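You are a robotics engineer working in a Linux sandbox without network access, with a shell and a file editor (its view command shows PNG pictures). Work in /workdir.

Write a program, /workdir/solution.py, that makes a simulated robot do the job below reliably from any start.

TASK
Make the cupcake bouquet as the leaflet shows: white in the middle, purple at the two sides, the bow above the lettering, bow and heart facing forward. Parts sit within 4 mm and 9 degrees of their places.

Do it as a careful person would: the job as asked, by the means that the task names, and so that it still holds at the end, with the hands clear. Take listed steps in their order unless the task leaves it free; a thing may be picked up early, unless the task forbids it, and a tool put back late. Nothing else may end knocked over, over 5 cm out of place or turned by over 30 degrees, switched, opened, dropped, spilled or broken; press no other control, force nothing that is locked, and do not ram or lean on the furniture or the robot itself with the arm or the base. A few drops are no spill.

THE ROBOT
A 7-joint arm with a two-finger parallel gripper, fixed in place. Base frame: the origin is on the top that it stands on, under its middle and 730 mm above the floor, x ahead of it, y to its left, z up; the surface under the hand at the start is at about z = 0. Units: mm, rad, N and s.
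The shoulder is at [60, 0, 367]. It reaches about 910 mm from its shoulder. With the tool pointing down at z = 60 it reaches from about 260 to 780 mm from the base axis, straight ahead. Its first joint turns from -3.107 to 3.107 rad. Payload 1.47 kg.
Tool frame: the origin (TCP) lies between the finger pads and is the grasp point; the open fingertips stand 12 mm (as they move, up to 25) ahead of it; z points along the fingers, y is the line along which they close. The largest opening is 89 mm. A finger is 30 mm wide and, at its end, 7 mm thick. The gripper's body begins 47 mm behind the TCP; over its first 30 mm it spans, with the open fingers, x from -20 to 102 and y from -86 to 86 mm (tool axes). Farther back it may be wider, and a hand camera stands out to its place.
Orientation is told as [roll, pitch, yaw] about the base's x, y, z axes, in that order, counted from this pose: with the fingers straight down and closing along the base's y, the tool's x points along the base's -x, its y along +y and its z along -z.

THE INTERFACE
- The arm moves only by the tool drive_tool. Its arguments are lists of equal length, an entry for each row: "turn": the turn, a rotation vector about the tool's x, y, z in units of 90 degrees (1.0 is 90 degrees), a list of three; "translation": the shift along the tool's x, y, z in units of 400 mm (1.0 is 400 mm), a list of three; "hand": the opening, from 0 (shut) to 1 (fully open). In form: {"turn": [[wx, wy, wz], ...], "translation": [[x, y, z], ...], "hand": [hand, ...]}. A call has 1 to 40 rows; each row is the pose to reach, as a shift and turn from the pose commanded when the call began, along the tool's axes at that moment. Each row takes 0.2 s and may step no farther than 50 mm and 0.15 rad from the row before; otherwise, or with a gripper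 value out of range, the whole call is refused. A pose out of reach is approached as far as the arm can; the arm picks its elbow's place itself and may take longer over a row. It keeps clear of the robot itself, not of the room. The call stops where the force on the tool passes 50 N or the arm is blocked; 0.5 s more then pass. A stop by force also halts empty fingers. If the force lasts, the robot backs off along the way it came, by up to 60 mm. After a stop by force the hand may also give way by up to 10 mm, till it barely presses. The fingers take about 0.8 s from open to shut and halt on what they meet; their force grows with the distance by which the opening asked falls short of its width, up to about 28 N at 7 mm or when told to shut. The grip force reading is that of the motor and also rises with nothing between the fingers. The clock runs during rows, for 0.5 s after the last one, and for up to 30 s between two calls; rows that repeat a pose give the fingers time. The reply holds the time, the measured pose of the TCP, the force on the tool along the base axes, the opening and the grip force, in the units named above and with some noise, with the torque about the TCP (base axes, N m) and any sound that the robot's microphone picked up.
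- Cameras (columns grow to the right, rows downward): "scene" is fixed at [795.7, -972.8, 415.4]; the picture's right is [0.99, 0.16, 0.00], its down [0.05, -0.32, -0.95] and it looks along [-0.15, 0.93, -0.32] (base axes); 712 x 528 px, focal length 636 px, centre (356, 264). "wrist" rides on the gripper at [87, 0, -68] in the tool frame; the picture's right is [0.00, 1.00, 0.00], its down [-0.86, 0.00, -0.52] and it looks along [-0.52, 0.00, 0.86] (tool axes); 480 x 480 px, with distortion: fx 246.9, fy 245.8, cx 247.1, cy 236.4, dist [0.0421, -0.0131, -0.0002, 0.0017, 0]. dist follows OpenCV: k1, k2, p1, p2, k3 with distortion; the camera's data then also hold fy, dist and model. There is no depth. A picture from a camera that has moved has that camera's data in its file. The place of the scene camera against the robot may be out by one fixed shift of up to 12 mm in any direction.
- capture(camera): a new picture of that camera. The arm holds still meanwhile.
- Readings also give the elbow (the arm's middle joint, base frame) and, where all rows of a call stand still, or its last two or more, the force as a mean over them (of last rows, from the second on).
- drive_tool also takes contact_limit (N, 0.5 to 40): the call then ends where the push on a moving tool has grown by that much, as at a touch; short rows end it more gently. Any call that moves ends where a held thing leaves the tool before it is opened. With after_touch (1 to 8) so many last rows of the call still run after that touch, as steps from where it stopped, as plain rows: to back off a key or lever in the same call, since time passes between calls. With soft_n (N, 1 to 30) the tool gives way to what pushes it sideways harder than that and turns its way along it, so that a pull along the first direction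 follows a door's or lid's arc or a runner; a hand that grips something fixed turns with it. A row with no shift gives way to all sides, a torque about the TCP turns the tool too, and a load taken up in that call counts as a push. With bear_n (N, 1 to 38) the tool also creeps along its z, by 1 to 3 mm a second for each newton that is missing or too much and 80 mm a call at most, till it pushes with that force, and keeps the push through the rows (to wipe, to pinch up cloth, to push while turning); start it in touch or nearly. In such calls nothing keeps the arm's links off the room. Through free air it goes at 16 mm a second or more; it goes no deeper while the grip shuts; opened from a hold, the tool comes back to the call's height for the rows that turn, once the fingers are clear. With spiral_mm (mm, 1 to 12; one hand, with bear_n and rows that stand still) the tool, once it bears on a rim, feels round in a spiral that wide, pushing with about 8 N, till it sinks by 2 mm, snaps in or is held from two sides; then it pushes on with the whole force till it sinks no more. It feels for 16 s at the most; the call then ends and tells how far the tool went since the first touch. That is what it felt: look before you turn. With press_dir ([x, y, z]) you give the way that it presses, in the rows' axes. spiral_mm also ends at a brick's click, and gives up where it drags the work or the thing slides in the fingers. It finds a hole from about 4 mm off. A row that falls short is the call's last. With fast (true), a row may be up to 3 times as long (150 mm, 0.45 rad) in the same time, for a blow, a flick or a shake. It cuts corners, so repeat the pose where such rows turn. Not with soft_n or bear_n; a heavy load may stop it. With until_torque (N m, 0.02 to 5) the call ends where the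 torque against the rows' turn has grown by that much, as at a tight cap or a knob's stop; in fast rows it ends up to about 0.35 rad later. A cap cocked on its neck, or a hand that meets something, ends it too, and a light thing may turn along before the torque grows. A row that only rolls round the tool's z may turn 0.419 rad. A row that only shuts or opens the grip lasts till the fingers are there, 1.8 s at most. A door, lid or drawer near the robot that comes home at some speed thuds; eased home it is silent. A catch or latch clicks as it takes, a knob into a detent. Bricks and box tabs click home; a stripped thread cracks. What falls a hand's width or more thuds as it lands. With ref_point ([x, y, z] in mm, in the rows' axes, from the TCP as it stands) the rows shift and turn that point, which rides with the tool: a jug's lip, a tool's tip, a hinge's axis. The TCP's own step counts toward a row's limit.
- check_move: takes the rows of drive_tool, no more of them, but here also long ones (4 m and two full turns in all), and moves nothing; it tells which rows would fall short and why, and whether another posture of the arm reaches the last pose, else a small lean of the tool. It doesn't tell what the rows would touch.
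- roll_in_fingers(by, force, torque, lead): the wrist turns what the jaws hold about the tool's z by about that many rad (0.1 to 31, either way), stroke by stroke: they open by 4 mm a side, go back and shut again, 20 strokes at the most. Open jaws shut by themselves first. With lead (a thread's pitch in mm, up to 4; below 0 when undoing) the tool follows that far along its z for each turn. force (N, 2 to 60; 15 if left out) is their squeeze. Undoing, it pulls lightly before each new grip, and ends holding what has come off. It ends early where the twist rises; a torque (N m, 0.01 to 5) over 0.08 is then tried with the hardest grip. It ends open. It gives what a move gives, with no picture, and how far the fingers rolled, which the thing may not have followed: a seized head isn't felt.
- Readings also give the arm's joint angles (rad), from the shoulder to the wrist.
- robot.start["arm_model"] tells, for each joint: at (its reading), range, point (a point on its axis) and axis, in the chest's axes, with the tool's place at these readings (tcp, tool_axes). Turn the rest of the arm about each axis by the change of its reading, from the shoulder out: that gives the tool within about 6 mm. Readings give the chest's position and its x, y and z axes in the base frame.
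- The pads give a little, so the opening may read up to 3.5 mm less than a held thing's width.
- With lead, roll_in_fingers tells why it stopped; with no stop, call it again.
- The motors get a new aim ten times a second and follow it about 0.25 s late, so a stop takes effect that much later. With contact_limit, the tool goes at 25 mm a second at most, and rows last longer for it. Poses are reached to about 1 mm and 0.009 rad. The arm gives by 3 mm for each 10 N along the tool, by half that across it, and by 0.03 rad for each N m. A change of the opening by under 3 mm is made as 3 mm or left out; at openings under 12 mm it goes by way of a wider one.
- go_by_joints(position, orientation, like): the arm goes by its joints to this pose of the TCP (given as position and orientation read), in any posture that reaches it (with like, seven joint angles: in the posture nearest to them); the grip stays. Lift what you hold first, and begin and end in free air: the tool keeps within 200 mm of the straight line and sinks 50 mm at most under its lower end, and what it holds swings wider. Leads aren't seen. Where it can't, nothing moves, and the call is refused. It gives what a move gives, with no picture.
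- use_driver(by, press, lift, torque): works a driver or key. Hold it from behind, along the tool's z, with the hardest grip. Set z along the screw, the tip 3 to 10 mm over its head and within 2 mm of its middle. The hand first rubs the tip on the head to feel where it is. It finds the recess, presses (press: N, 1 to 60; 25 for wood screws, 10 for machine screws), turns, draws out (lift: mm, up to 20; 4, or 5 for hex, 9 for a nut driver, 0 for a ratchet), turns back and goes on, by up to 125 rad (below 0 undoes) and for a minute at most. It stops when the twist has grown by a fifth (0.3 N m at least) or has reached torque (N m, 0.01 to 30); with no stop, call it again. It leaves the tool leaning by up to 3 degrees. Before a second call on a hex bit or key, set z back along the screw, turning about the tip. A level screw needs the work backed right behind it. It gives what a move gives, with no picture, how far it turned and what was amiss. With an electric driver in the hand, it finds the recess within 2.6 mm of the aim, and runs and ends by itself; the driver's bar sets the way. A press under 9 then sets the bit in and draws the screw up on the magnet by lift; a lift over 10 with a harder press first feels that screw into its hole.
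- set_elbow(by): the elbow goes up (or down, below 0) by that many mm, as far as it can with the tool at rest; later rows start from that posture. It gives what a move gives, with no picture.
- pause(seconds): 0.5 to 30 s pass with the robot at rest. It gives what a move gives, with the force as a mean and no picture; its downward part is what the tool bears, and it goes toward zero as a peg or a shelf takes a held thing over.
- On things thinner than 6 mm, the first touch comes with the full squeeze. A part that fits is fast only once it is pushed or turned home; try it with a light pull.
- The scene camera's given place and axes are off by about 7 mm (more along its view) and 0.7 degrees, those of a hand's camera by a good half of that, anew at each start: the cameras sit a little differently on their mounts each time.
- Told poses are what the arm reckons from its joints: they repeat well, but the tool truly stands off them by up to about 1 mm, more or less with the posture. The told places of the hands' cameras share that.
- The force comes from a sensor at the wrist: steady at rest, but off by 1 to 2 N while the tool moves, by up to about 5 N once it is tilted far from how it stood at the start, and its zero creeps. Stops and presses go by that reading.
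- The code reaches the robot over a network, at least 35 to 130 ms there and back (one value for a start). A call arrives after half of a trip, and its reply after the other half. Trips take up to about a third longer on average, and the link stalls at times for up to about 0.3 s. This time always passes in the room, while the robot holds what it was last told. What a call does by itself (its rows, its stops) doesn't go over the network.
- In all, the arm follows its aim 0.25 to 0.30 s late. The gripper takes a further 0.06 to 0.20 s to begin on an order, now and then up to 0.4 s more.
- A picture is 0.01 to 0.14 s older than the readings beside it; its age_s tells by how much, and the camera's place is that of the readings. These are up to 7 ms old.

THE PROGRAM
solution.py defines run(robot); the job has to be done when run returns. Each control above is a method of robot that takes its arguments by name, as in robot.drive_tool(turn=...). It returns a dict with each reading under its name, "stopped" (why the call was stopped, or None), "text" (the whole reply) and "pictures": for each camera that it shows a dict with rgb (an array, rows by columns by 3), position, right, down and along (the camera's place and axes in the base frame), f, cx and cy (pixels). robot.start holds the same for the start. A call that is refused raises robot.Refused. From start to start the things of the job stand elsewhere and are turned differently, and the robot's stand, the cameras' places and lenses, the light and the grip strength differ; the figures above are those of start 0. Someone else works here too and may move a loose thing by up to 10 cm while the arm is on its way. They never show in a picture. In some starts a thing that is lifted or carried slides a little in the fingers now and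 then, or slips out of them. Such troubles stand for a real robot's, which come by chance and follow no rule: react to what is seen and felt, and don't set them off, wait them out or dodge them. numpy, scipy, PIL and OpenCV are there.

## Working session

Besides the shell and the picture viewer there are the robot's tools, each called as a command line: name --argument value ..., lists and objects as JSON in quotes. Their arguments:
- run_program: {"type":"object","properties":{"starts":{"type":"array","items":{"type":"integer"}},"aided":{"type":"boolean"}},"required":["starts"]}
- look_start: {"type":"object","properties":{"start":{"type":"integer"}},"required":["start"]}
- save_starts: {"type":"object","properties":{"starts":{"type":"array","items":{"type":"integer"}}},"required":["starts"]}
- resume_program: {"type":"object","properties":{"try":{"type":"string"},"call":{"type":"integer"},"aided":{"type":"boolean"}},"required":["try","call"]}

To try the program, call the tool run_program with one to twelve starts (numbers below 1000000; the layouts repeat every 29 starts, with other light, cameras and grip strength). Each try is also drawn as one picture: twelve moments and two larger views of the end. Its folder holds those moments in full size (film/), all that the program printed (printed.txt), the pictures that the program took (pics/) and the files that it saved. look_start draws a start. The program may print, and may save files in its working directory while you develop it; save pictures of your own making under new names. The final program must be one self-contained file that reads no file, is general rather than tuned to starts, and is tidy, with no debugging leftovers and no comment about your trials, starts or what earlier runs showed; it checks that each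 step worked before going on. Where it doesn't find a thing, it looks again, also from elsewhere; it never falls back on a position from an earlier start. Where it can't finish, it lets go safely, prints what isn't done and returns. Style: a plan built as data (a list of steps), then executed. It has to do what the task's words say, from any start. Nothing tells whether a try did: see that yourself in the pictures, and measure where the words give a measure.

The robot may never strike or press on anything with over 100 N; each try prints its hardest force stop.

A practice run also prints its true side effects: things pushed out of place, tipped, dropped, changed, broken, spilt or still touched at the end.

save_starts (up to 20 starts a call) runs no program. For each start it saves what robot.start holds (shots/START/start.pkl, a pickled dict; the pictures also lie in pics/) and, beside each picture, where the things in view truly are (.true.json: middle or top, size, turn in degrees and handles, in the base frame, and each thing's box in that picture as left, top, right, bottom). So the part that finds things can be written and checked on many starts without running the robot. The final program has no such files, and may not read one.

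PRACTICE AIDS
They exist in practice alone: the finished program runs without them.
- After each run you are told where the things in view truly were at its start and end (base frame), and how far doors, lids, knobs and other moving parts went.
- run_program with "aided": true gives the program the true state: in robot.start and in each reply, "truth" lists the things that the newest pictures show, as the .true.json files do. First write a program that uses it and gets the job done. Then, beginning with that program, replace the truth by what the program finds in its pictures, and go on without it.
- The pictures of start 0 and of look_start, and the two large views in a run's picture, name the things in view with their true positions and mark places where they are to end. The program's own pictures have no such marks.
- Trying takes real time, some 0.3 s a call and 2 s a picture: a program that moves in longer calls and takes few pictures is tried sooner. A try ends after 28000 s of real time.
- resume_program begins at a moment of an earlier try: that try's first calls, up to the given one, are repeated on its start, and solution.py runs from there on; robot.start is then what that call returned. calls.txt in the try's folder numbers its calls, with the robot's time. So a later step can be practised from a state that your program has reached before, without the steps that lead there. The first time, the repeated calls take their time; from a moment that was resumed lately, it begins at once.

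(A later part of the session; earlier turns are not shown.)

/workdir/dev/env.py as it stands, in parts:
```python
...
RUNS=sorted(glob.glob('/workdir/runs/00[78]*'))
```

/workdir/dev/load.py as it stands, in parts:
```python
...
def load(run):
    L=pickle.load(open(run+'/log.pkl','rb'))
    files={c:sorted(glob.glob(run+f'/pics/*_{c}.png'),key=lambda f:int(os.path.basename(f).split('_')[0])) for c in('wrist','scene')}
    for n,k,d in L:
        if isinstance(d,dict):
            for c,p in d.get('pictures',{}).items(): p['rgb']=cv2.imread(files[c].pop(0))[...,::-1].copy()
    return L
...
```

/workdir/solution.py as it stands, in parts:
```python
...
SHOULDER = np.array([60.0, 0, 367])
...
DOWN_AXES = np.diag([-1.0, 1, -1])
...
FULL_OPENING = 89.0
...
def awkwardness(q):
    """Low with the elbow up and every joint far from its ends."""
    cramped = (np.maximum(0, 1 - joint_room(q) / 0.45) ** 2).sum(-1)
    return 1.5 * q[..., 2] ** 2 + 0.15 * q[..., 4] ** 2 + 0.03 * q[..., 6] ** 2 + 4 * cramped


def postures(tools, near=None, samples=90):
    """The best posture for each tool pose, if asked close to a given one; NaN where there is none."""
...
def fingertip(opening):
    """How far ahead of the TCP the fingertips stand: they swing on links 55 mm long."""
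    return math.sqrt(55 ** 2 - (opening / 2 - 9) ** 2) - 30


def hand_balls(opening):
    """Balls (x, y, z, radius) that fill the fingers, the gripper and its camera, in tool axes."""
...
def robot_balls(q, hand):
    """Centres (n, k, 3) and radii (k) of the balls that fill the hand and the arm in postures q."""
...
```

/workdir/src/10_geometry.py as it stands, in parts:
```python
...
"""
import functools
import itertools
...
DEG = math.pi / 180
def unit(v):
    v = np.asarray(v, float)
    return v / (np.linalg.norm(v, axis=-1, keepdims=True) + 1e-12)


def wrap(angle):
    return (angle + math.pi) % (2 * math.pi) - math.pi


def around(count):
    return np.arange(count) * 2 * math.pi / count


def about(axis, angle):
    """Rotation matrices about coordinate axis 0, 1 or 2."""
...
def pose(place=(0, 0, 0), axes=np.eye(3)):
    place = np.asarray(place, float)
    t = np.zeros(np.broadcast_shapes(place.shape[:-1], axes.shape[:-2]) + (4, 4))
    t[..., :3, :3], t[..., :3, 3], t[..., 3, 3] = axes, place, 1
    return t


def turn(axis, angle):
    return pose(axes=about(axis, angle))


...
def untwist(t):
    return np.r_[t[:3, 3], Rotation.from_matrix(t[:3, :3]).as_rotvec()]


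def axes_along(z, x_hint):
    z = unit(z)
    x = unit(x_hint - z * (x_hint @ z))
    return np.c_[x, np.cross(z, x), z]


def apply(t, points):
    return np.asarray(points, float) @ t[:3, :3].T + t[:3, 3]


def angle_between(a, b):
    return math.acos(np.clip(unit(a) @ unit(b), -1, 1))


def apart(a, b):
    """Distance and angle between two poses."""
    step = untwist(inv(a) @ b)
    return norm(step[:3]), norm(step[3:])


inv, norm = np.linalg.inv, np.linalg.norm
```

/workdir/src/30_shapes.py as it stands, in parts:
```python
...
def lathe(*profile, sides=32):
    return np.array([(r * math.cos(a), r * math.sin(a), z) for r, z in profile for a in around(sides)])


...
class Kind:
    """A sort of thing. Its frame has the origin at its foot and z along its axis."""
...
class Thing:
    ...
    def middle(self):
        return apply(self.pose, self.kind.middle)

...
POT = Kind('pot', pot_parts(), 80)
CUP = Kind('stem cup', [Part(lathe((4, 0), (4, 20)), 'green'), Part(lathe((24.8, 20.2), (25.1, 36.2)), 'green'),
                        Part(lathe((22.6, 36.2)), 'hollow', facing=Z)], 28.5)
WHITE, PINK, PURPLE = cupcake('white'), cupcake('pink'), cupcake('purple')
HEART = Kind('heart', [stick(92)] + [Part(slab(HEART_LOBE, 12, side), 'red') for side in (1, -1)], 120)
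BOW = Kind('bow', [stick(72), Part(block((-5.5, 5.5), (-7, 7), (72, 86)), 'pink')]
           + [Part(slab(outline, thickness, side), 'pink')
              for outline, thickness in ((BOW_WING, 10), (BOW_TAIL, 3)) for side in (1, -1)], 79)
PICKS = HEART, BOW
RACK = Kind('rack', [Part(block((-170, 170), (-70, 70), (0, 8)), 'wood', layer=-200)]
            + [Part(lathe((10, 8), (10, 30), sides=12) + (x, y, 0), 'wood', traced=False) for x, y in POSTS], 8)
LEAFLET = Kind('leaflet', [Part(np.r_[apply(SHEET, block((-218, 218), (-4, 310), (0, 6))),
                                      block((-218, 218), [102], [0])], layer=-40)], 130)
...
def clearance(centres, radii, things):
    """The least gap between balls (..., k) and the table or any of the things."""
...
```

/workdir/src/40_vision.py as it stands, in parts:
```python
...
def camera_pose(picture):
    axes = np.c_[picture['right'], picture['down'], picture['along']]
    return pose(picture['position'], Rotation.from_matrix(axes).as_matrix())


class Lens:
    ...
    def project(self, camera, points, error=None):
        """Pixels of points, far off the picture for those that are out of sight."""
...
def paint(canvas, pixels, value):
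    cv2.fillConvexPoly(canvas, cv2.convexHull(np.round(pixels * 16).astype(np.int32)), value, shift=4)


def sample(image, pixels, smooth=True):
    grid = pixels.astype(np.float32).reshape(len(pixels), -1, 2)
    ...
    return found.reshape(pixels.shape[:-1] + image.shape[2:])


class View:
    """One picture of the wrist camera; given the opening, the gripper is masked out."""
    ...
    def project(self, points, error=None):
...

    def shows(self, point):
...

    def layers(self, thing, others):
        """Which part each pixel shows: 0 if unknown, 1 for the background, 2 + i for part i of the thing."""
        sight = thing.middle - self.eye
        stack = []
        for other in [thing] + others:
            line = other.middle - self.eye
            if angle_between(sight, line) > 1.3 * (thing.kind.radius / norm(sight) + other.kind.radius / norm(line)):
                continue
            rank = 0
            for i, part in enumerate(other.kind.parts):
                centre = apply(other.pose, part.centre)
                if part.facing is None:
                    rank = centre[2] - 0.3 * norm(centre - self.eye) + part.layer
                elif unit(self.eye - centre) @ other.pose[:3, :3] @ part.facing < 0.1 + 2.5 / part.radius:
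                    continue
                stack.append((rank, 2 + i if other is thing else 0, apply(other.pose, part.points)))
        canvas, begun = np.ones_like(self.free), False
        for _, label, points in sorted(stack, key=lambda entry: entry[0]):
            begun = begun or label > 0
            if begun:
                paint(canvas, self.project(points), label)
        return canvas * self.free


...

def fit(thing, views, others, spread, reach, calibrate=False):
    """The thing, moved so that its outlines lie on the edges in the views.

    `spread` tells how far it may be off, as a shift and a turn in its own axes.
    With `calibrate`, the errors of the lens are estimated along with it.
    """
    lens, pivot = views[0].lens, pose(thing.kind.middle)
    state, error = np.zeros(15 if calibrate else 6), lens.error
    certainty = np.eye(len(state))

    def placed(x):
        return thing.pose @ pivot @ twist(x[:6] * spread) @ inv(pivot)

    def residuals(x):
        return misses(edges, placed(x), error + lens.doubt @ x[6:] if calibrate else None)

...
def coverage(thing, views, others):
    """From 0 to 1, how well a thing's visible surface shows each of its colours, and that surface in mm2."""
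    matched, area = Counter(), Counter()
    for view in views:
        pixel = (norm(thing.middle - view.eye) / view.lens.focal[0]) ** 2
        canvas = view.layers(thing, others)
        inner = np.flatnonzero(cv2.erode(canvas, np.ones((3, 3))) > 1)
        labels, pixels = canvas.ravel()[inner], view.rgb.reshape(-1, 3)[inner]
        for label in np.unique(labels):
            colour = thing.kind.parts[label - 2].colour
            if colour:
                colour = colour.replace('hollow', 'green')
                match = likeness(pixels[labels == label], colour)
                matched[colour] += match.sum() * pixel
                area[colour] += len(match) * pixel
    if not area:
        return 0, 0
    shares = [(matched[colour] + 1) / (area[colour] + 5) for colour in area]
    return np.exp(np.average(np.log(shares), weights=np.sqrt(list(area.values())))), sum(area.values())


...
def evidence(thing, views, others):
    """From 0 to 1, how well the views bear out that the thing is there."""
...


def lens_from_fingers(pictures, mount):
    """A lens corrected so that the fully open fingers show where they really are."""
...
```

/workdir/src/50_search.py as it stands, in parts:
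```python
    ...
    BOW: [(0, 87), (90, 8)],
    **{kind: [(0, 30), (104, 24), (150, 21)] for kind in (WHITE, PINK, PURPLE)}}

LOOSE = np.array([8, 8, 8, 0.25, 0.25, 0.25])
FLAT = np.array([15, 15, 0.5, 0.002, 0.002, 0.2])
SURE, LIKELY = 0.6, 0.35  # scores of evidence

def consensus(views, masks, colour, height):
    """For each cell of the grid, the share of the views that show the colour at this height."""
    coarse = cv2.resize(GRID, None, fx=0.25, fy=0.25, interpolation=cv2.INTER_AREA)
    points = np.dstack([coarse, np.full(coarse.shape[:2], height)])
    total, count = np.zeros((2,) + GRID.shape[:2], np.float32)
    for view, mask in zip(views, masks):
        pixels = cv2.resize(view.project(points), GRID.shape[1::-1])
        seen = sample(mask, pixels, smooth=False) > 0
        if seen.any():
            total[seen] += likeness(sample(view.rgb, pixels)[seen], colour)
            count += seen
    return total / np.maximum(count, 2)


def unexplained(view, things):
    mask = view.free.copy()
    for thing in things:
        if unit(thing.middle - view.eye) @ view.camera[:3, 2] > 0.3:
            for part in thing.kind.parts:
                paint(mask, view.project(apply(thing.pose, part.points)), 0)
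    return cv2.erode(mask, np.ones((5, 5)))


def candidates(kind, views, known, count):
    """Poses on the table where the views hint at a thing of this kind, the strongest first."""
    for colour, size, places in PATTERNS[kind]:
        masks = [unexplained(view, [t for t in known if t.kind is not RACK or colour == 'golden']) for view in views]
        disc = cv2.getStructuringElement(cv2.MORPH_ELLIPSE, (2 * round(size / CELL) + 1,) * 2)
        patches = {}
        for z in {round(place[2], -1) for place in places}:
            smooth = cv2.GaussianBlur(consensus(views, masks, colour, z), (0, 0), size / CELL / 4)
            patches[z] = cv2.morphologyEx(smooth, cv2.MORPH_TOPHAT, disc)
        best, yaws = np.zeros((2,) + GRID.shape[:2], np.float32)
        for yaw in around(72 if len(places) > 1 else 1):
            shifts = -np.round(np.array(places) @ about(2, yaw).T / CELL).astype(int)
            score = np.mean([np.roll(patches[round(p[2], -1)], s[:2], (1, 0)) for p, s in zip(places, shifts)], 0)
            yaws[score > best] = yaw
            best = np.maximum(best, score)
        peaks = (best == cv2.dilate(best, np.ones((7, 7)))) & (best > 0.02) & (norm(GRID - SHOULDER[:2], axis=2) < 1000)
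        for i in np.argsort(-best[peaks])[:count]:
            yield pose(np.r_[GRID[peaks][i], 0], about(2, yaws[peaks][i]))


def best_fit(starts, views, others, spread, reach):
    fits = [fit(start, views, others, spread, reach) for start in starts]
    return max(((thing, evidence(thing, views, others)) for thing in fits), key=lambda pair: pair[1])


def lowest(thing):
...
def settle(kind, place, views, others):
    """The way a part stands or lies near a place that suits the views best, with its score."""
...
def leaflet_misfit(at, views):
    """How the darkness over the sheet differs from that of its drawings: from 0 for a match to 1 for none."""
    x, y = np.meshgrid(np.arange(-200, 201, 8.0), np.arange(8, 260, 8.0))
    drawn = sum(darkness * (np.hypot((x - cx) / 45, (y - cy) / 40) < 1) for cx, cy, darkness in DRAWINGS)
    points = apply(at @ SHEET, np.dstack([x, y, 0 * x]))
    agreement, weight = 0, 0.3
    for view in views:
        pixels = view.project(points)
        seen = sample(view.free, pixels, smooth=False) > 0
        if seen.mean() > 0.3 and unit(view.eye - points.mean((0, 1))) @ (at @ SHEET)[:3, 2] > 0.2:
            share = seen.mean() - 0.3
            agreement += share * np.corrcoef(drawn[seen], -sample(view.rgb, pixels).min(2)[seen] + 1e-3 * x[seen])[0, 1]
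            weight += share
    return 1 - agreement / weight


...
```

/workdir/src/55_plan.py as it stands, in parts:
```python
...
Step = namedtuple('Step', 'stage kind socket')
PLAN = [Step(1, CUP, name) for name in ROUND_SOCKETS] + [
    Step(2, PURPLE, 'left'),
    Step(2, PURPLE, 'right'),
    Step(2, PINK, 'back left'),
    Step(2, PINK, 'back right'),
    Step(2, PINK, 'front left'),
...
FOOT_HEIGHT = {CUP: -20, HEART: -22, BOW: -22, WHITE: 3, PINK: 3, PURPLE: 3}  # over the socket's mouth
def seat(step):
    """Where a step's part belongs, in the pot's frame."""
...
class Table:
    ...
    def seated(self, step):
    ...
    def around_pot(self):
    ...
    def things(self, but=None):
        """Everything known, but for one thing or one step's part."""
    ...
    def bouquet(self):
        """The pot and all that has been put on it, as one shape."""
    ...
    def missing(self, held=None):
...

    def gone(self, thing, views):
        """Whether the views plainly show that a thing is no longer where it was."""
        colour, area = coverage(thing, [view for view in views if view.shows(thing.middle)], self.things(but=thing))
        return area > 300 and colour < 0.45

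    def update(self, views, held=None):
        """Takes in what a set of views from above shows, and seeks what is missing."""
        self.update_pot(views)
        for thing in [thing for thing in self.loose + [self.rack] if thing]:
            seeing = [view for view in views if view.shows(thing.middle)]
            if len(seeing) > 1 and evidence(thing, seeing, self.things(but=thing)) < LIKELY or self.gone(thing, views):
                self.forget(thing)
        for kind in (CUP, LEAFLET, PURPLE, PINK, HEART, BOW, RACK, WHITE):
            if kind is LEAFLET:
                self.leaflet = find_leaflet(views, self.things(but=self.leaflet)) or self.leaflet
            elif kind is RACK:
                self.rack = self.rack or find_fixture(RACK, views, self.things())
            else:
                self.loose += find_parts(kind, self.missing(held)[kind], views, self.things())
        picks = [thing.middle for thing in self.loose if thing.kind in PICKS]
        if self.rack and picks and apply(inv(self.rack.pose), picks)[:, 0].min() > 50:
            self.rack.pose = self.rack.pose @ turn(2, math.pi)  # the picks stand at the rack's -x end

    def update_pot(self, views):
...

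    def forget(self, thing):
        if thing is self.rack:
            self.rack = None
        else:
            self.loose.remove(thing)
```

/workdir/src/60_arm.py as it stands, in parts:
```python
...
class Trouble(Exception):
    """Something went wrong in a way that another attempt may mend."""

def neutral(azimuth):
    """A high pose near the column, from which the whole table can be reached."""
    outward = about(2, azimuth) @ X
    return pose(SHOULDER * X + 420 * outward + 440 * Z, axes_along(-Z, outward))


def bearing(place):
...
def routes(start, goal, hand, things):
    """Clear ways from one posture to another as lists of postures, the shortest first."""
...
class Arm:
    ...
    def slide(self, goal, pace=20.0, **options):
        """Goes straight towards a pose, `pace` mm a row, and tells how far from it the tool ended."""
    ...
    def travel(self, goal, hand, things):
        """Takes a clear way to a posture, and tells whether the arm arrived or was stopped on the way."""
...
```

run_program --starts '[1,3]' --aided true

```text
start 1: the program ran to its end; ended at 53 s after 31 calls; force stops 0; side effects: none; picture: runs/009_start1/film.png
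truly, at the start (base frame, mm): bouquet pot middle [382.0, -24.0, 59.0], turned -45.0 degrees; green stem cup middle [573.0, 358.0, 19.0], turned -8.0 degrees; green stem cup middle [421.0, 176.0, 19.0], turned 39.0 degrees; green stem cup middle [633.0, 131.0, 29.0], turned -135.0 degrees; green stem cup middle [531.0, 134.0, 29.0], turned -135.0 degrees; green stem cup middle [482.0, 84.0, 29.0], turned -135.0 degrees; green stem cup middle [604.0, -50.0, 19.0], turned -116.0 degrees; green stem cup middle [583.0, 81.0, 29.0], turned -135.0 degrees; white rose cupcake middle [135.0, -184.0, 28.0], turned 151.0 degrees; purple rose cupcake middle [160.0, -315.0, 28.0], turned -8.0 degrees; pink rose cupcake middle [169.0, -123.0, 28.0], turned -115.0 degrees; pink rose cupcake middle [67.0, -307.0, 28.0], turned -68.0 degrees; purple rose cupcake middle [430.0, -259.0, 24.0], turned -61.0 degrees; pink rose cupcake middle [101.0, -246.0, 28.0], turned 26.0 degrees; pink rose cupcake middle [200.0, -220.0, 28.0], turned 73.0 degrees; pink bow pick middle [682.0, 180.0, 55.0], turned -135.0 degrees
truly, at the end (base frame, mm): bouquet pot middle [382.0, -24.0, 59.0], turned -45.0 degrees; green stem cup middle [573.0, 358.0, 19.0], turned -8.0 degrees; green stem cup middle [421.0, 176.0, 19.0], turned 39.0 degrees; green stem cup middle [633.0, 131.0, 29.0], turned -135.0 degrees; green stem cup middle [531.0, 134.0, 29.0], turned -135.0 degrees; green stem cup middle [482.0, 84.0, 29.0], turned -135.0 degrees; green stem cup middle [604.0, -50.0, 19.0], turned -116.0 degrees; green stem cup middle [583.0, 81.0, 29.0], turned -135.0 degrees; white rose cupcake middle [135.0, -184.0, 28.0], turned 151.0 degrees; purple rose cupcake middle [160.0, -315.0, 28.0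], turned -8.0 degrees; pink rose cupcake middle [169.0, -123.0, 28.0], turned -115.0 degrees; pink rose cupcake middle [67.0, -307.0, 28.0], turned -68.0 degrees; purple rose cupcake middle [430.0, -259.0, 24.0], turned -61.0 degrees; pink rose cupcake middle [101.0, -246.0, 28.0], turned 26.0 degrees; pink rose cupcake middle [200.0, -220.0, 28.0], turned 73.0 degrees; pink bow pick middle [682.0, 180.0, 55.0], turned -135.0 degrees

start 3: the program ran to its end; ended at 56 s after 31 calls; force stops 0; side effects: none; picture: runs/009_start3/film.png
truly, at the start (base frame, mm): bouquet pot middle [346.0, 301.0, 59.0], turned -90.0 degrees; green stem cup middle [136.0, 638.0, 19.0], turned -1.0 degrees; green stem cup middle [293.0, 607.0, 29.0], turned -93.0 degrees; green stem cup middle [367.0, 604.0, 29.0], turned -93.0 degrees; green stem cup middle [103.0, 475.0, 19.0], turned 69.0 degrees; green stem cup middle [187.0, 359.0, 19.0], turned -68.0 degrees; green stem cup middle [416.0, 456.0, 16.0], turned 137.0 degrees; green stem cup middle [364.0, 534.0, 29.0], turned -93.0 degrees; white rose cupcake middle [244.0, 52.0, 28.0], turned 175.0 degrees; purple rose cupcake middle [339.0, -56.0, 28.0], turned -139.0 degrees; pink rose cupcake middle [250.0, 121.0, 28.0], turned -91.0 degrees; purple rose cupcake middle [372.0, 144.0, 27.0], turned 95.0 degrees; pink rose cupcake middle [238.0, -18.0, 28.0], turned 50.0 degrees; pink rose cupcake middle [317.0, 45.0, 28.0], turned 97.0 degrees; pink bow pick middle [370.0, 674.0, 55.0], turned -93.0 degrees; red heart pick middle [373.0, 749.0, 76.0], turned -93.0 degrees
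truly, at the end (base frame, mm): bouquet pot middle [346.0, 301.0, 59.0], turned -90.0 degrees; green stem cup middle [136.0, 638.0, 19.0], turned -1.0 degrees; green stem cup middle [293.0, 607.0, 29.0], turned -93.0 degrees; green stem cup middle [367.0, 604.0, 29.0], turned -93.0 degrees; green stem cup middle [103.0, 475.0, 19.0], turned 69.0 degrees; green stem cup middle [187.0, 359.0, 19.0], turned -68.0 degrees; green stem cup middle [416.0, 456.0, 16.0], turned 137.0 degrees; green stem cup middle [364.0, 534.0, 29.0], turned -93.0 degrees; white rose cupcake middle [244.0, 52.0, 28.0], turned 175.0 degrees; purple rose cupcake middle [339.0, -56.0, 28.0], turned -139.0 degrees; pink rose cupcake middle [250.0, 121.0, 28.0], turned -91.0 degrees; purple rose cupcake middle [372.0, 144.0, 27.0], turned 95.0 degrees; pink rose cupcake middle [238.0, -18.0, 28.0], turned 50.0 degrees; pink rose cupcake middle [317.0, 45.0, 28.0], turned 97.0 degrees; pink bow pick middle [370.0, 674.0, 55.0], turned -93.0 degrees; red heart pick middle [373.0, 749.0, 76.0], turned -93.0 degrees
```

```bash
cd /workdir && cat runs/009*/dev.txt
```

```text
c25 p12 update [[V V V V V V V V]] -> None (9.0s)
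     [<pot [385.4 -21.   78.9] t0.1> <rack [608.4 158.5   7.2] t0.0> <leaflet [ 565.6 -477.1  130. ] t0.0>] <stem cup [606.  -48.7  25.8] t2.4> <stem cup [575.  359.9  25.5] t1.4> <stem cup [421.6 177.4  23.7] t0.8> <stem cup [483.1  84.8  34.4] t1.6> <stem cup [634.6 132.   37.2] t1.5> <stem cup [585.2  82.6  37. ] t1.4> <stem cup [532.6 134.4  35.5] t1.8> <purple cupcake [ 161.1 -314.5   31.6] t4.2> <purple cupcake [ 430.8 -257.9   29.5] t4.2> <pink cupcake [ 200.9 -220.4   30.9] t2.1> <pink cupcake [ 171.2 -121.5   29.9] t2.8> <pink cupcake [  68.6 -306.    29.5] t1.8> <pink cupcake [ 101.7 -245.2   30.3] t3.5> <heart [737.5 235.1 126.9] t0.5> <bow [683.7 182.3  85.4] t1.1> <white cupcake [ 136.7 -184.6   30.4] t2.5>  []
c31 p15 begin [] -> None (10.7s)
real 36 cpu 11 calls 32 pics 16
c25 p12 update [[V V V V V V V V]] -> None (15.2s)
     [<pot [348.1 302.   80.9] t0.1> <rack [328.7 606.3   8. ] t0.0> <leaflet [595.9   3.9 130. ] t0.0>] <stem cup [135.3 637.4  29.5] t3.4> <stem cup [102.4 475.6  29.1] t3.3> <stem cup [185.7 359.9  29.5] t1.4> <stem cup [362.6 534.8  38.7] t1.0> <stem cup [422.2 456.8  22.9] t44.7> <stem cup [292.2 607.5  38.8] t4.3> <stem cup [365.7 604.1  39.5] t1.6> <purple cupcake [339.1 -54.8  33. ] t3.0> <purple cupcake [372.3 144.4  32.4] t5.4> <pink cupcake [231.  -85.9  32.5] t0.9> <pink cupcake [248.9 123.1  33.2] t2.3> <pink cupcake [236.  -17.3  32.9] t3.0> <pink cupcake [315.7  45.4  32.5] t1.9> <heart [371.6 748.4 128. ] t0.7> <bow [367.8 674.2  85.5] t0.5> <white cupcake [243.2  52.4  34. ] t0.8>  []
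c31 p15 begin [] -> None (17.3s)
real 43 cpu 18 calls 32 pics 16
```

```bash
cd /workdir && cat > src/70_grips.py <<'E'


# ---------------------------------------------------------------- choosing grips

# A hold: the part's width between the pads, the turn of that line from the part's y, its height on the part,
# how far the fingertips may reach past it, and the openings to ask for, one after the other.
Hold = namedtuple('Hold', 'width turn height depths squeeze')
HOLDS = {CUP: [Hold(50, 0, 28.2, (6,), (52, 42))],
         HEART: [Hold(12, 0, 117, (13, 6), (15, 0)), Hold(50, math.pi / 2, 122, (10, 4), (53, 42))],
         BOW: [Hold(14, 0, 79, (12, 6), (17, 0)), Hold(55, math.pi / 2, 78, (10, 4), (58, 47))],
         **{kind: [Hold(48, 0, 29, (12, 8), (52, 48.5, 45.2, 42))] for kind in (WHITE, PINK, PURPLE)}}
LEANS = np.arange(-90, 91, 15) * DEG
HOVER, LIFT = 70.0, 50.0
RELEASE = 9.0  # how much wider than a part the fingers open to let it go

Grip = namedtuple('Grip', 'cost hold tool opening posture')  # `tool` is told in the part's frame


def symmetries(kind):
    return turn(2, around(2 if kind in PICKS else 24))


def way_out(thing):
    """A part that stands in a socket is drawn out along its axis, any other straight up."""
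    return thing.axis if angle_between(thing.axis, Z) < 40 * DEG and lowest(thing) > 60 else Z


def stroke_costs(tools, strokes, hand, things):
    """The cost of working at each tool pose, going there and away straight along the strokes.

    It is infinite where that cannot be done. Also gives the postures at the first stroke's far end.
    """
    costs, hovers = np.full(len(tools), np.inf), np.zeros((len(tools), 7))
    gap = clearance(hand[:, :3] @ tools[:, :3, :3].transpose(0, 2, 1) + tools[:, None, :3, 3], hand[:, 3], things)
    left = np.flatnonzero(gap > 1.5)
    q = postures(tools[left])
    left, q = left[np.isfinite(q[:, 0])], q[np.isfinite(q[:, 0])]
    costs[left] = awkwardness(q)
    for stroke in strokes[::-1]:
        hovers[left] = postures((pose(stroke) @ tools)[left], near=q)
        smooth = np.abs(hovers[left] - q).max(1) < 0.8
        costs[left[~smooth]] = np.inf
        left, q = left[smooth], q[smooth]
        costs[left] += 0.5 * awkwardness(hovers[left])
        for share in (0, 0.15, 0.35, 0.65, 1):
            gap[left] = np.minimum(gap[left], clearance(*robot_balls(q + (hovers[left] - q) * share, hand), things))
    return np.where(gap > 1.2, costs + 15 / np.maximum(gap, 1), np.inf), hovers


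def placings(kind, grips, width, targets, things):
    """For each grip, each target pose and each turn that leaves the part looking the same:
    the part's pose, the cost of putting it there and the posture from which to do so."""
    ends = (targets[:, None] @ symmetries(kind)).reshape(-1, 4, 4)
    outward = np.repeat([way_out(Thing(kind, target)) for target in targets], len(symmetries(kind)), 0)
    hand = np.r_[hand_balls(width + RELEASE), hand_balls(width - 5)]
    costs, hovers = stroke_costs((ends @ grips[:, None]).reshape(-1, 4, 4),
                                 [np.tile(outward * HOVER, (len(grips), 1))], hand, things)
    return ends, costs.reshape(len(grips), -1), hovers.reshape(len(grips), -1, 7)


def useful_grips(kind, targets, things):
    """For each hold, the grips with which a part can be put at one of the targets, and at what cost."""
    for rank, hold in enumerate(HOLDS[kind]):
        depths, leans = (v.ravel() for v in np.meshgrid(hold.depths, LEANS))
        grips = (pose(hold.height * Z, about(2, hold.turn) @ DOWN_AXES) @ turn(1, leans)
                 @ pose((depths - fingertip(hold.width - 2))[:, None] * Z))
        costs = placings(kind, grips, hold.width, targets, things)[1].min(1)
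        costs += (leans / 0.6) ** 2 + 0.4 * (hold.depths[0] - depths) + 3 * rank
        if np.isfinite(costs).any():
            yield hold, grips[np.isfinite(costs)], costs[np.isfinite(costs)]


def taking_costs(thing, grips, opening, eye, others):
    """The cost of taking a part with each grip, and the posture from which to go in."""
    tools, hand = thing.pose @ grips, hand_balls(opening)
    back = -HOVER * tools[:, :3, 2]
    costs, hovers = stroke_costs(tools, [back, way_out(thing) * LIFT], hand, others)
    costs[clearance(hand[:, :3] @ tools[:, :3, :3].transpose(0, 2, 1) + tools[:, None, :3, 3], hand[:, 3], [thing]) < 1] = np.inf
    sights = tools[:, :3, :3] @ eye + tools[:, :3, 3] + back - thing.middle
    hidden = clearance(thing.middle + sights[:, None] * np.linspace(0.25, 1, 8)[:, None], 8, others) < 0
    return costs + 6 * hidden, hovers


def best_grip(thing, useful, eye, others, failed):
    """The best of the useful grips on a part, unlike the tool poses that have failed; or None."""
    best = None
    for hold, grips, later in useful:
        grips = (symmetries(thing.kind) @ grips[:, None]).reshape(-1, 4, 4)
        extra = np.repeat(later, len(symmetries(thing.kind)))
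        for tool in failed:
            extra = extra + 8 * alike(thing.pose @ grips, tool)
        for spare, tight in ((16, 0), (8, 3)):
            if best is None or best.cost > extra.min() + tight + 1:
                costs, hovers = taking_costs(thing, grips, hold.width + spare, eye, others)
                costs += extra + tight
                i = costs.argmin()
                if costs[i] < (best.cost if best else np.inf):
                    best = Grip(costs[i], hold, grips[i], hold.width + spare, hovers[i])
    return best


def alike(tools, tool):
    return (norm(tools[:, :3, 3] - tool[:3, 3], axis=1) < 25) & (norm(tools[:, :3, :3] - tool[:3, :3], axis=(1, 2)) < 0.5)
E
cat > src/80_job.py <<'E'


# ---------------------------------------------------------------- doing the job

ATTEMPTS = 5


def camera_at(eye, sight, up):
    return pose(eye, axes_along(sight, np.cross(sight, up)))


def sweep(start, shift):
    """Camera poses that cover the table: along an inner ring and back along an outer one."""
    rings = [(480, 470, -26, np.linspace(-100, 80, 5)), (490, 550, 11, np.linspace(75, -105, 7))]
    cameras = []
    for radius, height, lean, azimuths in rings:
        for azimuth in azimuths[::-1] if start > 0 else azimuths:
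            outward = about(2, (azimuth + shift) * DEG) @ X
            sight = outward * math.sin(lean * DEG) - Z * math.cos(lean * DEG)
            cameras.append(camera_at(SHOULDER * X + radius * outward + height * Z, sight, outward))
    return cameras


def straightened(thing, views, others):
    """A part that stands nearly upright is taken to stand quite so."""
    if angle_between(thing.axis, Z) > 6 * DEG or lowest(thing) > 60:
        return thing
    upright = Thing(thing.kind, pose(thing.middle, axes_along(Z, thing.pose[:3, 0])) @ pose(-thing.kind.middle))
    return fit(upright, views, others, (3, 3, 2, 0.004, 0.004, 0.05), 3)


class Job:
    def __init__(self, robot):
        self.robot, self.arm, self.table = robot, Arm(robot), Table()
        self.mount = inv(self.arm.tool) @ camera_pose(robot.start['pictures']['wrist'])
        self.lens = None
        self.held = self.hold = None  # the pose of the held thing is told in the tool's frame
        self.failed = []  # tool poses at which something went wrong

    # looking

    def picture(self):
        return self.robot.capture(camera='wrist')['pictures']['wrist']

    def look(self):
        view = View(self.picture(), self.lens, self.arm.opening)
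        return view.without(self.carried(view)) if self.held else view

    def carried(self, view):
        return [Thing(self.held.kind, view.tool @ self.held.pose)]

    def sweep_pictures(self, shift=0):
        start = bearing(self.arm.tool[:3, 3])
        self.go(postures([neutral(start)])[0])
        pictures = []
        for posture in postures(np.array(sweep(start, shift)) @ inv(self.mount), samples=181):
            self.go(posture)
            pictures.append(self.picture())
        return pictures

    def views_of(self, point, distance, slant, count):
        """Views of a point from several sides, each from the handiest pose that is clear."""
        views = []
        for side in around(count) + bearing(point) + math.pi:
            sights = [about(2, side + turned) @ about(1, math.pi - slant * share * DEG) @ Z
                      for turned in (0, -0.5, 0.5) for share in (1, 0.4, -0.4)]
            tools = np.array([camera_at(point - sight * (distance + back), sight, about(2, side + math.pi + roll) @ X)
                              for back in (0, 50, 120) for sight in sights for roll in around(12)]) @ inv(self.mount)
            q = postures(tools)
            tools, q = tools[np.isfinite(q[:, 0])], q[np.isfinite(q[:, 0])]
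            eyes = (tools @ self.mount)[:, :3, 3]
            cost = awkwardness(q) + norm(eyes - point + sights[0] * distance, axis=1) / 40 + tools[:, :2, 0] @ sights[0][:2]
            cost[clearance(*robot_balls(q, self.hand()), self.table.things()) < 30] = np.inf
            if np.isfinite(cost).any():
                self.go(q[cost.argmin()])
                views.append(self.look())
        return views

    def begin(self):
        """Finds everything on the table and calibrates the camera, on the fingers and then on the pot."""
        table = self.table
        self.arm.slide(pose(Z * max(400 - self.arm.tool[2, 3], 0)) @ self.arm.tool, pace=40)
        pictures = [self.robot.start['pictures']['wrist']] + self.sweep_pictures()
        self.lens = lens_from_fingers(pictures, self.mount)
        views = [View(picture, self.lens, FULL_OPENING) for picture in pictures]
        table.update(views)
        self.find_missing(POT)
        views += self.inspect_pot()
        agreeing = [view for view in views if view.shows(table.pot.middle) and evidence(table.pot, [view], table.around_pot()) > LIKELY]
        table.pot = fit(table.pot, agreeing, table.around_pot(), FLAT, 6, calibrate=True)
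        table.refine(table.loose + [table.rack], views)

    def find_missing(self, kind, near=None):
        """Looks again, first around a place and then over the whole table, until none of a kind is missing."""
        held = self.held.kind if self.held else None
        if near is not None:
            self.table.update(self.views_of(np.r_[near[:2], 40], 380, 20, 3), held)
        for shift in (15, -12):
            if self.table.missing(held)[kind]:
                views = [View(picture, self.lens, self.arm.opening) for picture in self.sweep_pictures(shift)]
                self.table.update([view.without(self.carried(view)) if held else view for view in views], held)

    def inspect_pot(self):
        """Places the pot from close views, and gives those views."""
        table = self.table
        for _ in range(3):
            if not table.pot:
                break
            views = self.views_of(table.pot.middle + 25 * Z, 200 if table.done else 170, 24, 3)
            table.update_pot(views[-1:])
            views = [view for view in views if not table.gone(Thing(table.bouquet(), table.pot.pose), [view], table.around_pot())]
            pot = fit(table.pot, views, table.things(but=table.pot), FLAT, 5)
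            if len(views) > 1 and all(evidence(pot, [view], table.things(but=table.pot)) > LIKELY for view in views):
                table.pot = pot
                return views
            if not views:
                self.find_missing(POT, table.pot.middle)
        raise Trouble('the pot was not found')

    # moving

    def hand(self):
        """Balls that fill the hand and what it holds."""
        balls = hand_balls(self.arm.opening)
        if self.held:
            return np.r_[balls, [np.r_[apply(self.held.pose, z * Z), radius] for z, radius in BULK[self.held.kind]]]
        return balls

    def go(self, posture):
        for _ in range(3):
            if self.arm.travel(posture, self.hand(), self.table.things()):
                return
            if not self.held:
                break
            self.measure_held()
        raise Trouble('the arm was stopped on its way')

    def withdraw(self, direction, distance):
        """Goes straight away, carrying on after stops that a sliding part causes."""
        goal = pose(direction * distance) @ self.arm.tool
        for _ in range(3):
            if self.arm.slide(goal, pace=12) < 5 or not self.arm.stopped:
                return

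    # taking a part

    def choose(self, kind, targets):
        """The loose part of a kind that is easiest to bring to one of the targets, and the grips that would do."""
        useful = list(useful_grips(kind, targets, self.table.things()))
        grips = [(self.grip_for(thing, useful), thing) for thing in self.table.loose if thing.kind is kind]
        if not any(grip for grip, _ in grips):
            raise Trouble(f'no {kind.name} can be gripped')
        return min((pair for pair in grips if pair[0]), key=lambda pair: pair[0].cost)[1], useful

    def grip_for(self, thing, useful):
        return best_grip(thing, useful, self.mount[:3, 3], self.table.things(but=thing), self.failed)

    def sight(self, thing, views):
        """Brings the pose of a loose part up to date from close views."""
        others = self.table.things(but=thing)
        seen, score = best_fit([thing], views, others, LOOSE / 2, 6)
        if score < SURE:
            seen, score = max((seen, score), settle(thing.kind, thing.middle, views, others), key=lambda pair: pair[1])
        if score < LIKELY or self.table.gone(seen, views[-1:], others):
            self.table.forget(thing)
            raise Lost(thing.kind, thing.middle)
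        thing.pose = straightened(seen, views, others).pose
        return score

    def approach(self, thing, useful):
        """Brings the open hand over a part, looks at it and its neighbours, and gives the grip and the views."""
        table, views = self.table, []
        if angle_between(thing.axis, Z) > 12 * DEG:
            views = self.views_of(thing.middle, 190, 30, 3)
            self.sight(thing, views)
        for _ in range(3):
            grip = self.grip_for(thing, useful)
            if not grip:
                break
            self.arm.grip(grip.opening)
            self.go(grip.posture)
            views.append(self.look())
            self.sight(thing, views)
            nearby = [other for other in table.loose + [table.rack]
                      if other and other is not thing and norm(other.middle - thing.middle) < 130 + other.kind.radius]
            for other in nearby:
                if table.gone(other, views[-1:], table.things(but=other)):
                    table.forget(other)
                    raise Lost(other.kind, other.middle)
            if np.isfinite(taking_costs(thing, grip.tool[None], grip.opening, self.mount[:3, 3], table.things(but=thing))[0][0]):
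                distance, angle = apart(self.arm.tool, thing.pose @ grip.tool @ pose(-HOVER * Z))
                if distance < 20 and angle < 12 * DEG:
                    return grip, views
        raise Trouble(f'the {thing.kind.name} cannot be gripped')

    def take(self, thing, useful):
        arm = self.arm
        grip, views = self.approach(thing, useful)
        arm.slide(thing.pose @ grip.tool @ pose(-45 * Z))
        try:
            if arm.slide(thing.pose @ grip.tool, pace=5, contact_limit=5) > 2.5:
                self.failed.append(thing.pose @ grip.tool)
                raise Trouble(f'the hand did not get to the {thing.kind.name}')
            self.sight(thing, views + [self.look()])
            distance, angle = apart(arm.tool, thing.pose @ grip.tool)
            if distance > 7 or angle > 10 * DEG:
                raise Trouble(f'the {thing.kind.name} has shifted')
            if distance > 0.6 or angle > DEG:
                arm.slide(thing.pose @ grip.tool, pace=3, contact_limit=5)
            arm.grip(*grip.hold.squeeze)
            if abs(arm.opening - grip.hold.width + 1) > 4 and thing.kind not in CUPCAKES:
                self.failed.append(arm.tool)
                raise Trouble(f'the fingers missed the {thing.kind.name}')
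        except Trouble:
            arm.grip(grip.opening)
            self.withdraw(-arm.tool[:3, 2], HOVER)
            raise
        self.table.forget(thing)
        self.held, self.hold = Thing(thing.kind, inv(grip.tool)), grip.hold
        self.withdraw(way_out(thing), LIFT)
        self.measure_held()

    def measure_held(self):
        """Sees how the part sits in the fingers, and gives the view, in which it is then masked out."""
        view = View(self.picture(), self.lens, self.arm.opening)
        (start,) = self.carried(view)
        spread = np.array([2, 0.4, 2, 0.01, 0.05, 0.01])
        seen, score = best_fit([start], [view], [], spread, 4, view.tool)
        if score < SURE:
            pivot = view.tool @ pose(self.held.middle)
            starts = [Thing(start.kind, pivot @ pose((x, 0, z), about(1, pitch)) @ inv(pivot) @ start.pose)
                      for x, z in ((0, 0), (0, 7), (-7, 3), (7, 3)) for pitch in (-0.3, -0.12, 0, 0.12, 0.3)]
            slid, better = best_fit(starts, [view], [], 3 * spread, 6, view.tool)
            if better > score + 0.08:
                seen, score = slid, better
        shut = start.kind not in CUPCAKES and self.arm.opening < self.hold.width - 6
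        if shut or score < 0.25:
            self.held = None
            raise Lost(start.kind, start.middle)
        self.held.pose = inv(view.tool) @ seen.pose
        return view.without([seen])

    # putting a part in its place

    def locate_seat(self, step, views):
        """Where a step's part has to go as these views see it, which cancels what the arm is off by just here."""
        table = self.table
        others = table.things(but=table.pot)
        pot = fit(table.pot, views, others, (1.5, 1.5, 0.5, 0.002, 0.002, 0.012), 5)
        target = pot.pose @ seat(step)
        if evidence(Thing(table.bouquet(), pot.pose), views[-1:], table.around_pot()) < LIKELY or apart(pot.pose, table.pot.pose)[0] > 3:
            raise Lost(POT, table.pot.middle)
        if step.kind in CUPCAKES:
            under = Step(1, CUP, step.socket)
            cup = fit(Thing(CUP, pot.pose @ seat(under)), views, table.things(but=under), (1, 1, 0.3, 0.01, 0.01, 0.01), 3)
            target = cup.pose @ inv(seat(under)) @ seat(step)
        return target

    def hover_over(self, targets):
        """Carries the held part over the handiest of the targets, and gives the pose that it is to take."""
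        grip = inv(self.held.pose)
        ends, (costs,), (hovers,) = placings(self.held.kind, grip[None], self.hold.width, targets, self.table.things())
        costs += 0.15 * norm(hovers - self.arm.joints, axis=1) + sum(8 * alike(ends @ grip, tool) for tool in self.failed)
        if not np.isfinite(costs).any():
            raise Trouble(f'the {self.held.kind.name} cannot be put there with this grip')
        best = np.nanargmin(costs)
        self.go(hovers[best])
        return ends[best]

    def insert(self, step):
        arm = self.arm
        planned = self.table.seated(step).pose
        spin = inv(planned) @ self.hover_over(planned[None])
        depth = 13 if step.kind in CUPCAKES else -FOOT_HEIGHT[step.kind]
        views = [self.measure_held()]
        target = self.locate_seat(step, views) @ spin
        try:
            for nudge in [np.zeros(3), *lathe((1.8, 0), sides=4)]:
                arm.slide(target @ pose((depth + 10) * Z) @ inv(self.held.pose), pace=15)
                target = self.locate_seat(step, views + [self.measure_held()]) @ spin
                home = target @ pose(nudge) @ inv(self.held.pose)
                arm.slide(pose(target[:3, 2] * (depth + 4)) @ home, pace=10)
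                if arm.slide(home, pace=2.5, contact_limit=4) < 3:
                    self.release()
                    self.table.done.append(step)
                    return
                if not arm.stopped:
                    break
            self.failed.append(home)
            raise Trouble(f'the {step.kind.name} did not go in')
        finally:
            self.withdraw(target[:3, 2], HOVER - (arm.tool[:3, 3] - (target @ inv(self.held.pose))[:3, 3]) @ target[:3, 2] if self.held else HOVER)

    def release(self):
        self.arm.grip(self.hold.width + RELEASE)
        self.held = None

    def misplacement(self, step, views):
        """A step's part as the views show it if it is not in its place, else None."""
        wanted, others = self.table.seated(step), self.table.things(but=step)
        seen, score = best_fit([wanted], views, others, LOOSE / 3, 5)
        off, tilt = norm(seen.middle - wanted.middle), angle_between(seen.axis, wanted.axis)
        print('   seat', step.kind.name, step.socket, f'score {score:.2f} off {off:.1f} tilt {tilt / DEG:.1f}', file=_LOG)

    def attempt(self, step):
        if not self.held:
            if not any(thing.kind is step.kind for thing in self.table.loose):
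                self.find_missing(step.kind)
            self.take(*self.choose(step.kind, self.table.seated(step).pose[None]))
        self.insert(step)
        self.misplacement(step, [self.look()])

    def execute(self, plan):
        for _, steps in itertools.groupby(plan, key=lambda step: step.stage):
            for step in steps:
                for _ in range(3):
                    try:
                        self.attempt(step)
                        break
                    except Lost as lost:
                        self.inspect_pot() if lost.kind is POT else self.find_missing(lost.kind, lost.place)
                    except Trouble:
                        pass
                else:
                    return
        views = self.inspect_pot()
        for step in plan:
            self.misplacement(step, views)


def run(robot):
    job = Job(robot)
    job.begin()
    job.execute(PLAN)
E
python3 - <<'E'
def sub(f,*pairs):
    s=open(f).read()
    for a,b in zip(pairs[::2],pairs[1::2]):
        assert a in s,(f,a); s=s.replace(a,b)
    open(f,'w').write(s)
sub('src/60_arm.py','''def neutral(''','''class Lost(Trouble):
    """A thing is not where it was thought to be."""

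    def __init__(self, kind, place):
        super().__init__(f'the {kind.name} is not where it was')
        self.kind, self.place = kind, place


def neutral(''')
sub('src/30_shapes.py',"WHITE, PINK, PURPLE = cupcake","CUPCAKES = WHITE, PINK, PURPLE = cupcake","RACK = Kind(","""BULK = {CUP: [(6, 7), (28, 27)], HEART: [(5, 6), (30, 8), (55, 8), (80, 10), (115, 29)],  # balls: height, radius
        BOW: [(5, 6), (30, 8), (77, 31)], **{kind: [(14, 23), (28, 26)] for kind in CUPCAKES}}
RACK = Kind(""")
sub('src/70_grips.py',"in (WHITE, PINK, PURPLE)","in CUPCAKES")
s=open('src/50_search.py').read(); a=s.index("def unexplained"); b=s.index("def candidates"); open('src/50_search.py','w').write(s[:a]+s[b:])
sub('src/50_search.py',"in (WHITE, PINK, PURPLE)","in CUPCAKES",
"def best_fit(starts, views, others, spread, reach):\n    fits = [fit(start, views, others, spread, reach) for","def best_fit(starts, views, others, spread, reach, frame=None):\n    fits = [fit(start, views, others, spread, reach, frame) for",
"def consensus(views, masks, colour","def consensus(views, colour","for view, mask in zip(views, masks):","for view in views:","sample(mask, pixels","sample(view.free, pixels",
"masks = [unexplained(view, [t for t in known if t.kind is not RACK or colour == 'golden']) for view in views]","rest = [view.without([t for t in known if t.kind is not RACK or colour == 'golden']) for view in views]","consensus(views, masks, colour, z)","consensus(rest, colour, z)")
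sub('src/40_vision.py','''    def layers(self''','''    def without(self, things):
        """The same view with these things masked out."""
        view = copy.copy(self)
        view.free = self.free.copy()
        for thing in things:
            if unit(thing.middle - self.eye) @ self.camera[:3, 2] > 0.3:
                for part in thing.kind.parts:
                    paint(view.free, self.project(apply(thing.pose, part.points)), 0)
        view.free = cv2.erode(view.free, np.ones((5, 5)))
        return view

    def layers(self''',"spread, reach, calibrate=False):","spread, reach, frame=None, calibrate=False):",
"as a shift and a turn in its own axes.","as a shift and a turn in its own axes or those of `frame`.",
"    lens, pivot = views[0].lens, pose(thing.kind.middle)\n","""    if not views:
        return thing
    lens = views[0].lens
    pivot = pose(thing.kind.middle, np.eye(3) if frame is None else (inv(thing.pose) @ frame)[:3, :3])
""")
sub('src/10_geometry.py',"import functools","import copy\nimport functools")
sub('src/55_plan.py','''    def gone(self, thing, views):''','''    @staticmethod
    def gone(thing, views, others):''',"view.shows(thing.middle)], self.things(but=thing))\n        return area","view.shows(thing.middle)], others)\n        return area",
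'''            if len(seeing) > 1 and evidence(thing, seeing, self.things(but=thing)) < LIKELY or self.gone(thing, views):''','''            others = self.things(but=thing)
            if len(seeing) > 1 and evidence(thing, seeing, others) < 0.25 or self.gone(thing, views, others):''',
"    def forget(",'''    def refine(self, things, views):
        for thing in filter(None, things):
            seeing = sorted((view for view in views if view.shows(thing.middle)), key=lambda view: norm(view.eye - thing.middle))
            thing.pose = fit(thing, seeing[:5], self.things(but=thing), FLAT if thing is self.rack else LOOSE / 3, 4).pose

    def forget(''')
open('dev/ed.py','w').write('''def sub(f,*pairs):
    f='/workdir/'+f; s=open(f).read()
    for a,b in zip(pairs[::2],pairs[1::2]):
        assert a in s,(f,a); s=s.replace(a,b)
    open(f,'w').write(s)
def between(f,a,b,new):
    f='/workdir/'+f; s=open(f).read(); i=s.index(a); j=s.index(b,i) if b else len(s); open(f,'w').write(s[:i]+new+s[j:])
''')
sub('src/80_job.py',"        self.held.pose = inv(view.tool) @ seen.pose\n","        print('   held', f'{score:.2f}', self.arm.opening, untwist(inv(pose(self.held.middle)) @ inv(view.tool) @ seen.pose @ inv(self.held.pose) @ pose(self.held.middle)) / (1, 1, 1, DEG, DEG, DEG), file=_LOG)\n        self.held.pose = inv(view.tool) @ seen.pose\n",
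"        if evidence(Thing(table.bouquet(), pot.pose), views[-1:]","        print('   pot', round(evidence(Thing(table.bouquet(), pot.pose), views[-1:], table.around_pot()), 2), untwist(inv(table.pot.pose) @ pot.pose) / (1, 1, 1, DEG, DEG, DEG), file=_LOG)\n        if evidence(Thing(table.bouquet(), pot.pose), views[-1:]",
"            self.arm.grip(grip.opening)\n            self.go(grip.posture)","            print('   grip', f'cost {grip.cost:.1f} w {grip.hold.width} open {grip.opening} lean {math.asin(-grip.tool[2, 0]) / DEG:.0f}', grip.posture, file=_LOG)\n            self.arm.grip(grip.opening)\n            self.go(grip.posture)")
E
cat > dev/build.sh <<'E'
#!/bin/sh
cd /workdir
if [ "$1" = final ]; then cat src/*.py | grep -v 'file=_LOG' > solution.py; else cat src/*.py dev/wrap.py > solution.py; fi
python3 -m py_compile solution.py && rm -rf __pycache__; wc -l solution.py
E
dev/build.sh
cat >> dev/env.py <<'E'
_LOG=open(os.devnull,'w')
KINDS={k.name:k for k in (POT,RACK,LEAFLET,CUP,HEART,BOW)+CUPCAKES}
def table_of(w):
    T=Table()
    for n,p in w['things']:
        th=Thing(KINDS[n],p.copy())
        if n in('pot','rack','leaflet'): setattr(T,n,th)
        else: T.loose.append(th)
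    T.done=[PLAN[i] for i in w['done']]; return T
E
cat > dev/w1.py <<'E'
from env import *
W={}
for r in RUNS:
    lens,V=views_of(r); T=Table(); T.update([v for v in V if v.tag=='survey'] if r.endswith('start2') else V); print(r,[k.name for k in T.missing()])
    W[int(r.split('start')[1])]=dict(things=[(t.kind.name,t.pose) for t in [T.pot,T.rack,T.leaflet]+T.loose if t],done=[])
for r in glob.glob('runs/009*'): W[int(r.split('start')[1])]=pickle.load(open(r+'/log.pkl','rb'))[-1][2]['world']
pickle.dump(W,open('v/worlds.pkl','wb'))
E
cat > dev/w2.py <<'E'
from env import *
W=pickle.load(open('v/worlds.pkl','rb')); eye=np.array([87,0,-68.])
for s in (eval(sys.argv[1]) if len(sys.argv)>1 else sorted(W)):
    T=table_of(W[s]); out=[]; t0=time.time(); q=postures([neutral(0)])[0]
    for step in PLAN:
        tg=T.seated(step).pose[None]; U=list(useful_grips(step.kind,tg,T.things()))
        G=[(best_grip(t,U,eye,T.things(but=t),[]),t) for t in T.loose if t.kind is step.kind]
        ok=[p for p in G if p[0]]
        if not ok: out.append(f'FAIL {step.kind.name} U{len(U)} {[t.middle.round() for g,t in G]}'); [T.forget(t) for g,t in G[:1]]; T.done.append(step); continue
        g,t=min(ok,key=lambda p:p[0].cost); r1=next(routes(q,g.posture,hand_balls(g.opening),T.things()),None); T.forget(t)
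        ends,(c,),(h,)=placings(step.kind,g.tool[None],g.hold.width,tg,T.things()); c=c+.15*norm(h-g.posture,axis=1); i=np.nanargmin(c); q=h[i]
        up=postures([pose(Z*LIFT)@t.pose@g.tool],near=g.posture)[0]
        r2=next(routes(up,q,np.r_[hand_balls(g.hold.width),[np.r_[apply(inv(g.tool),z*Z),r] for z,r in BULK[t.kind]]],T.things()),None); T.done.append(step)
        out.append(f"{g.cost:.0f}{'e' if g.hold.turn else ''}{'t' if g.opening-g.hold.width<10 else ''}:{math.asin(np.clip(g.tool[2,0],-1,1))/DEG:.0f}"+(''.join('X' if r is None else "'"*(len(r)-1) for r in (r1,r2))))
    print(s,' '.join(out).replace(':-0',':0').replace(':0',''),round(time.time()-t0),flush=True)
E
python3 dev/w1.py; (python3 dev/w2.py "sorted(W)[::2]" > v/o0.txt 2>&1 & python3 dev/w2.py "sorted(W)[1::2]" > v/o1.txt 2>&1; wait); cat v/o0.txt v/o1.txt
```

```text
1494 solution.py
/workdir/runs/007_start11 []
/workdir/runs/007_start28 []
/workdir/runs/008_start0 []
/workdir/runs/008_start10 []
/workdir/runs/008_start13 []
/workdir/runs/008_start16 []
/workdir/runs/008_start18 ['stem cup', 'bow']
/workdir/runs/008_start2 []
/workdir/runs/008_start20 []
/workdir/runs/008_start25 []
/workdir/runs/008_start4 []
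/workdir/runs/008_start8 []
0 2' 2' 2:-15 3:-30 4:-30 4:-15X 7:-15'' 5'' 4 4' 4'' 5' FAIL pink cupcake U1 [array([ 793., -422.,   30.])] 4' 1' 2:-15' 8
2 2 2 2:-15 2:-15' 2:15 4:30'' 5:-30 5 8:-15'' 6'' 6X' 7:-15' 8:-15'' 7:-15'' 4:-45'' 2:30' 8
4 2:-15' 2 2 2:-15' 2:-15'' 4:30' 5:-45' 7:-15'' 8:15''' 6:-15' 7:-15'' 8:-15''' 13:-30' 10:-15XX 1:15' 3:15' 10
10 2:-15 2' 2 2 2'' 2 2:15 4' 6:-15' 5 5'' 8:-15' 9:15XX 6:-15'' 4:45'' 3:30' 9
13 2:-15 2:-15 2 2'' 2' 3:-15' 3:15 4'' 6'' 5'' 5''' 7:-15' 7:15XX 6:-15'' 1:15' 2 9
18 2:15 2' 2 2:-15 2:-15' 2:15' FAIL stem cup U1 [] 5 6:-15'' 4'' 6:-15'' 8:15X 7:-15 7:-15' 2:30 FAIL bow U2 [] 7
25 2' 2' 2' 3:-15'' 3:-30'' 3:-30' 4:-30'' 4 5 4' 4 6:-15'' 11:-30' 4'' 1:-15'' 3'' 8
1 2' 2 2 3:-15 3:15 2:-15X' 2'' 6X 6:-15X 5' 6:-15'' 8:-15'' 10:15X' 7:-15' 1:15' 2:15' 10
3 2' 2 2' 2 2 3:-15 3:15 4'' 5' 6:-15' 8:15X'' 8:15''X 9:15X' 7:15' 2:30' 2:15' 10
8 2 2:-15 3:15X 2X' 2'' 2' 3:-15'' 5 8:15X 7' 6:-15'' 7:-15' 10:15'' 10:15XX 1'' 2' 11
11 2' 2'' 2 3:-30' 3:-15 4:30'' 4:30' 4' 8:-15'' 4'' 6 7:-15' 9:15'' 7:-15'' 2:30'' 3:-30' 8
16 2' 2 3:15' 2' 3:-30'' 4:30'' 7:-60'' 5' 7:-15'' 6:-15'' 6:-15' 8:-15'' 10:15'' 9:15X' 1:15' 2' 10
20 2' 2' 2:15'' 2 2 2:15' 2:15' 4' 5' 6:15 4' 5'' 7:-15'' 6' 4:45' 3:30' 10
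28 2' 2 2 2:-15 2:-15' 2'' 3:-15'' 5'' 5'' 7:-15'' 7:-15'' 10:15X 15:-15X'' 10:15''' 1:15' 2:15' 11
```

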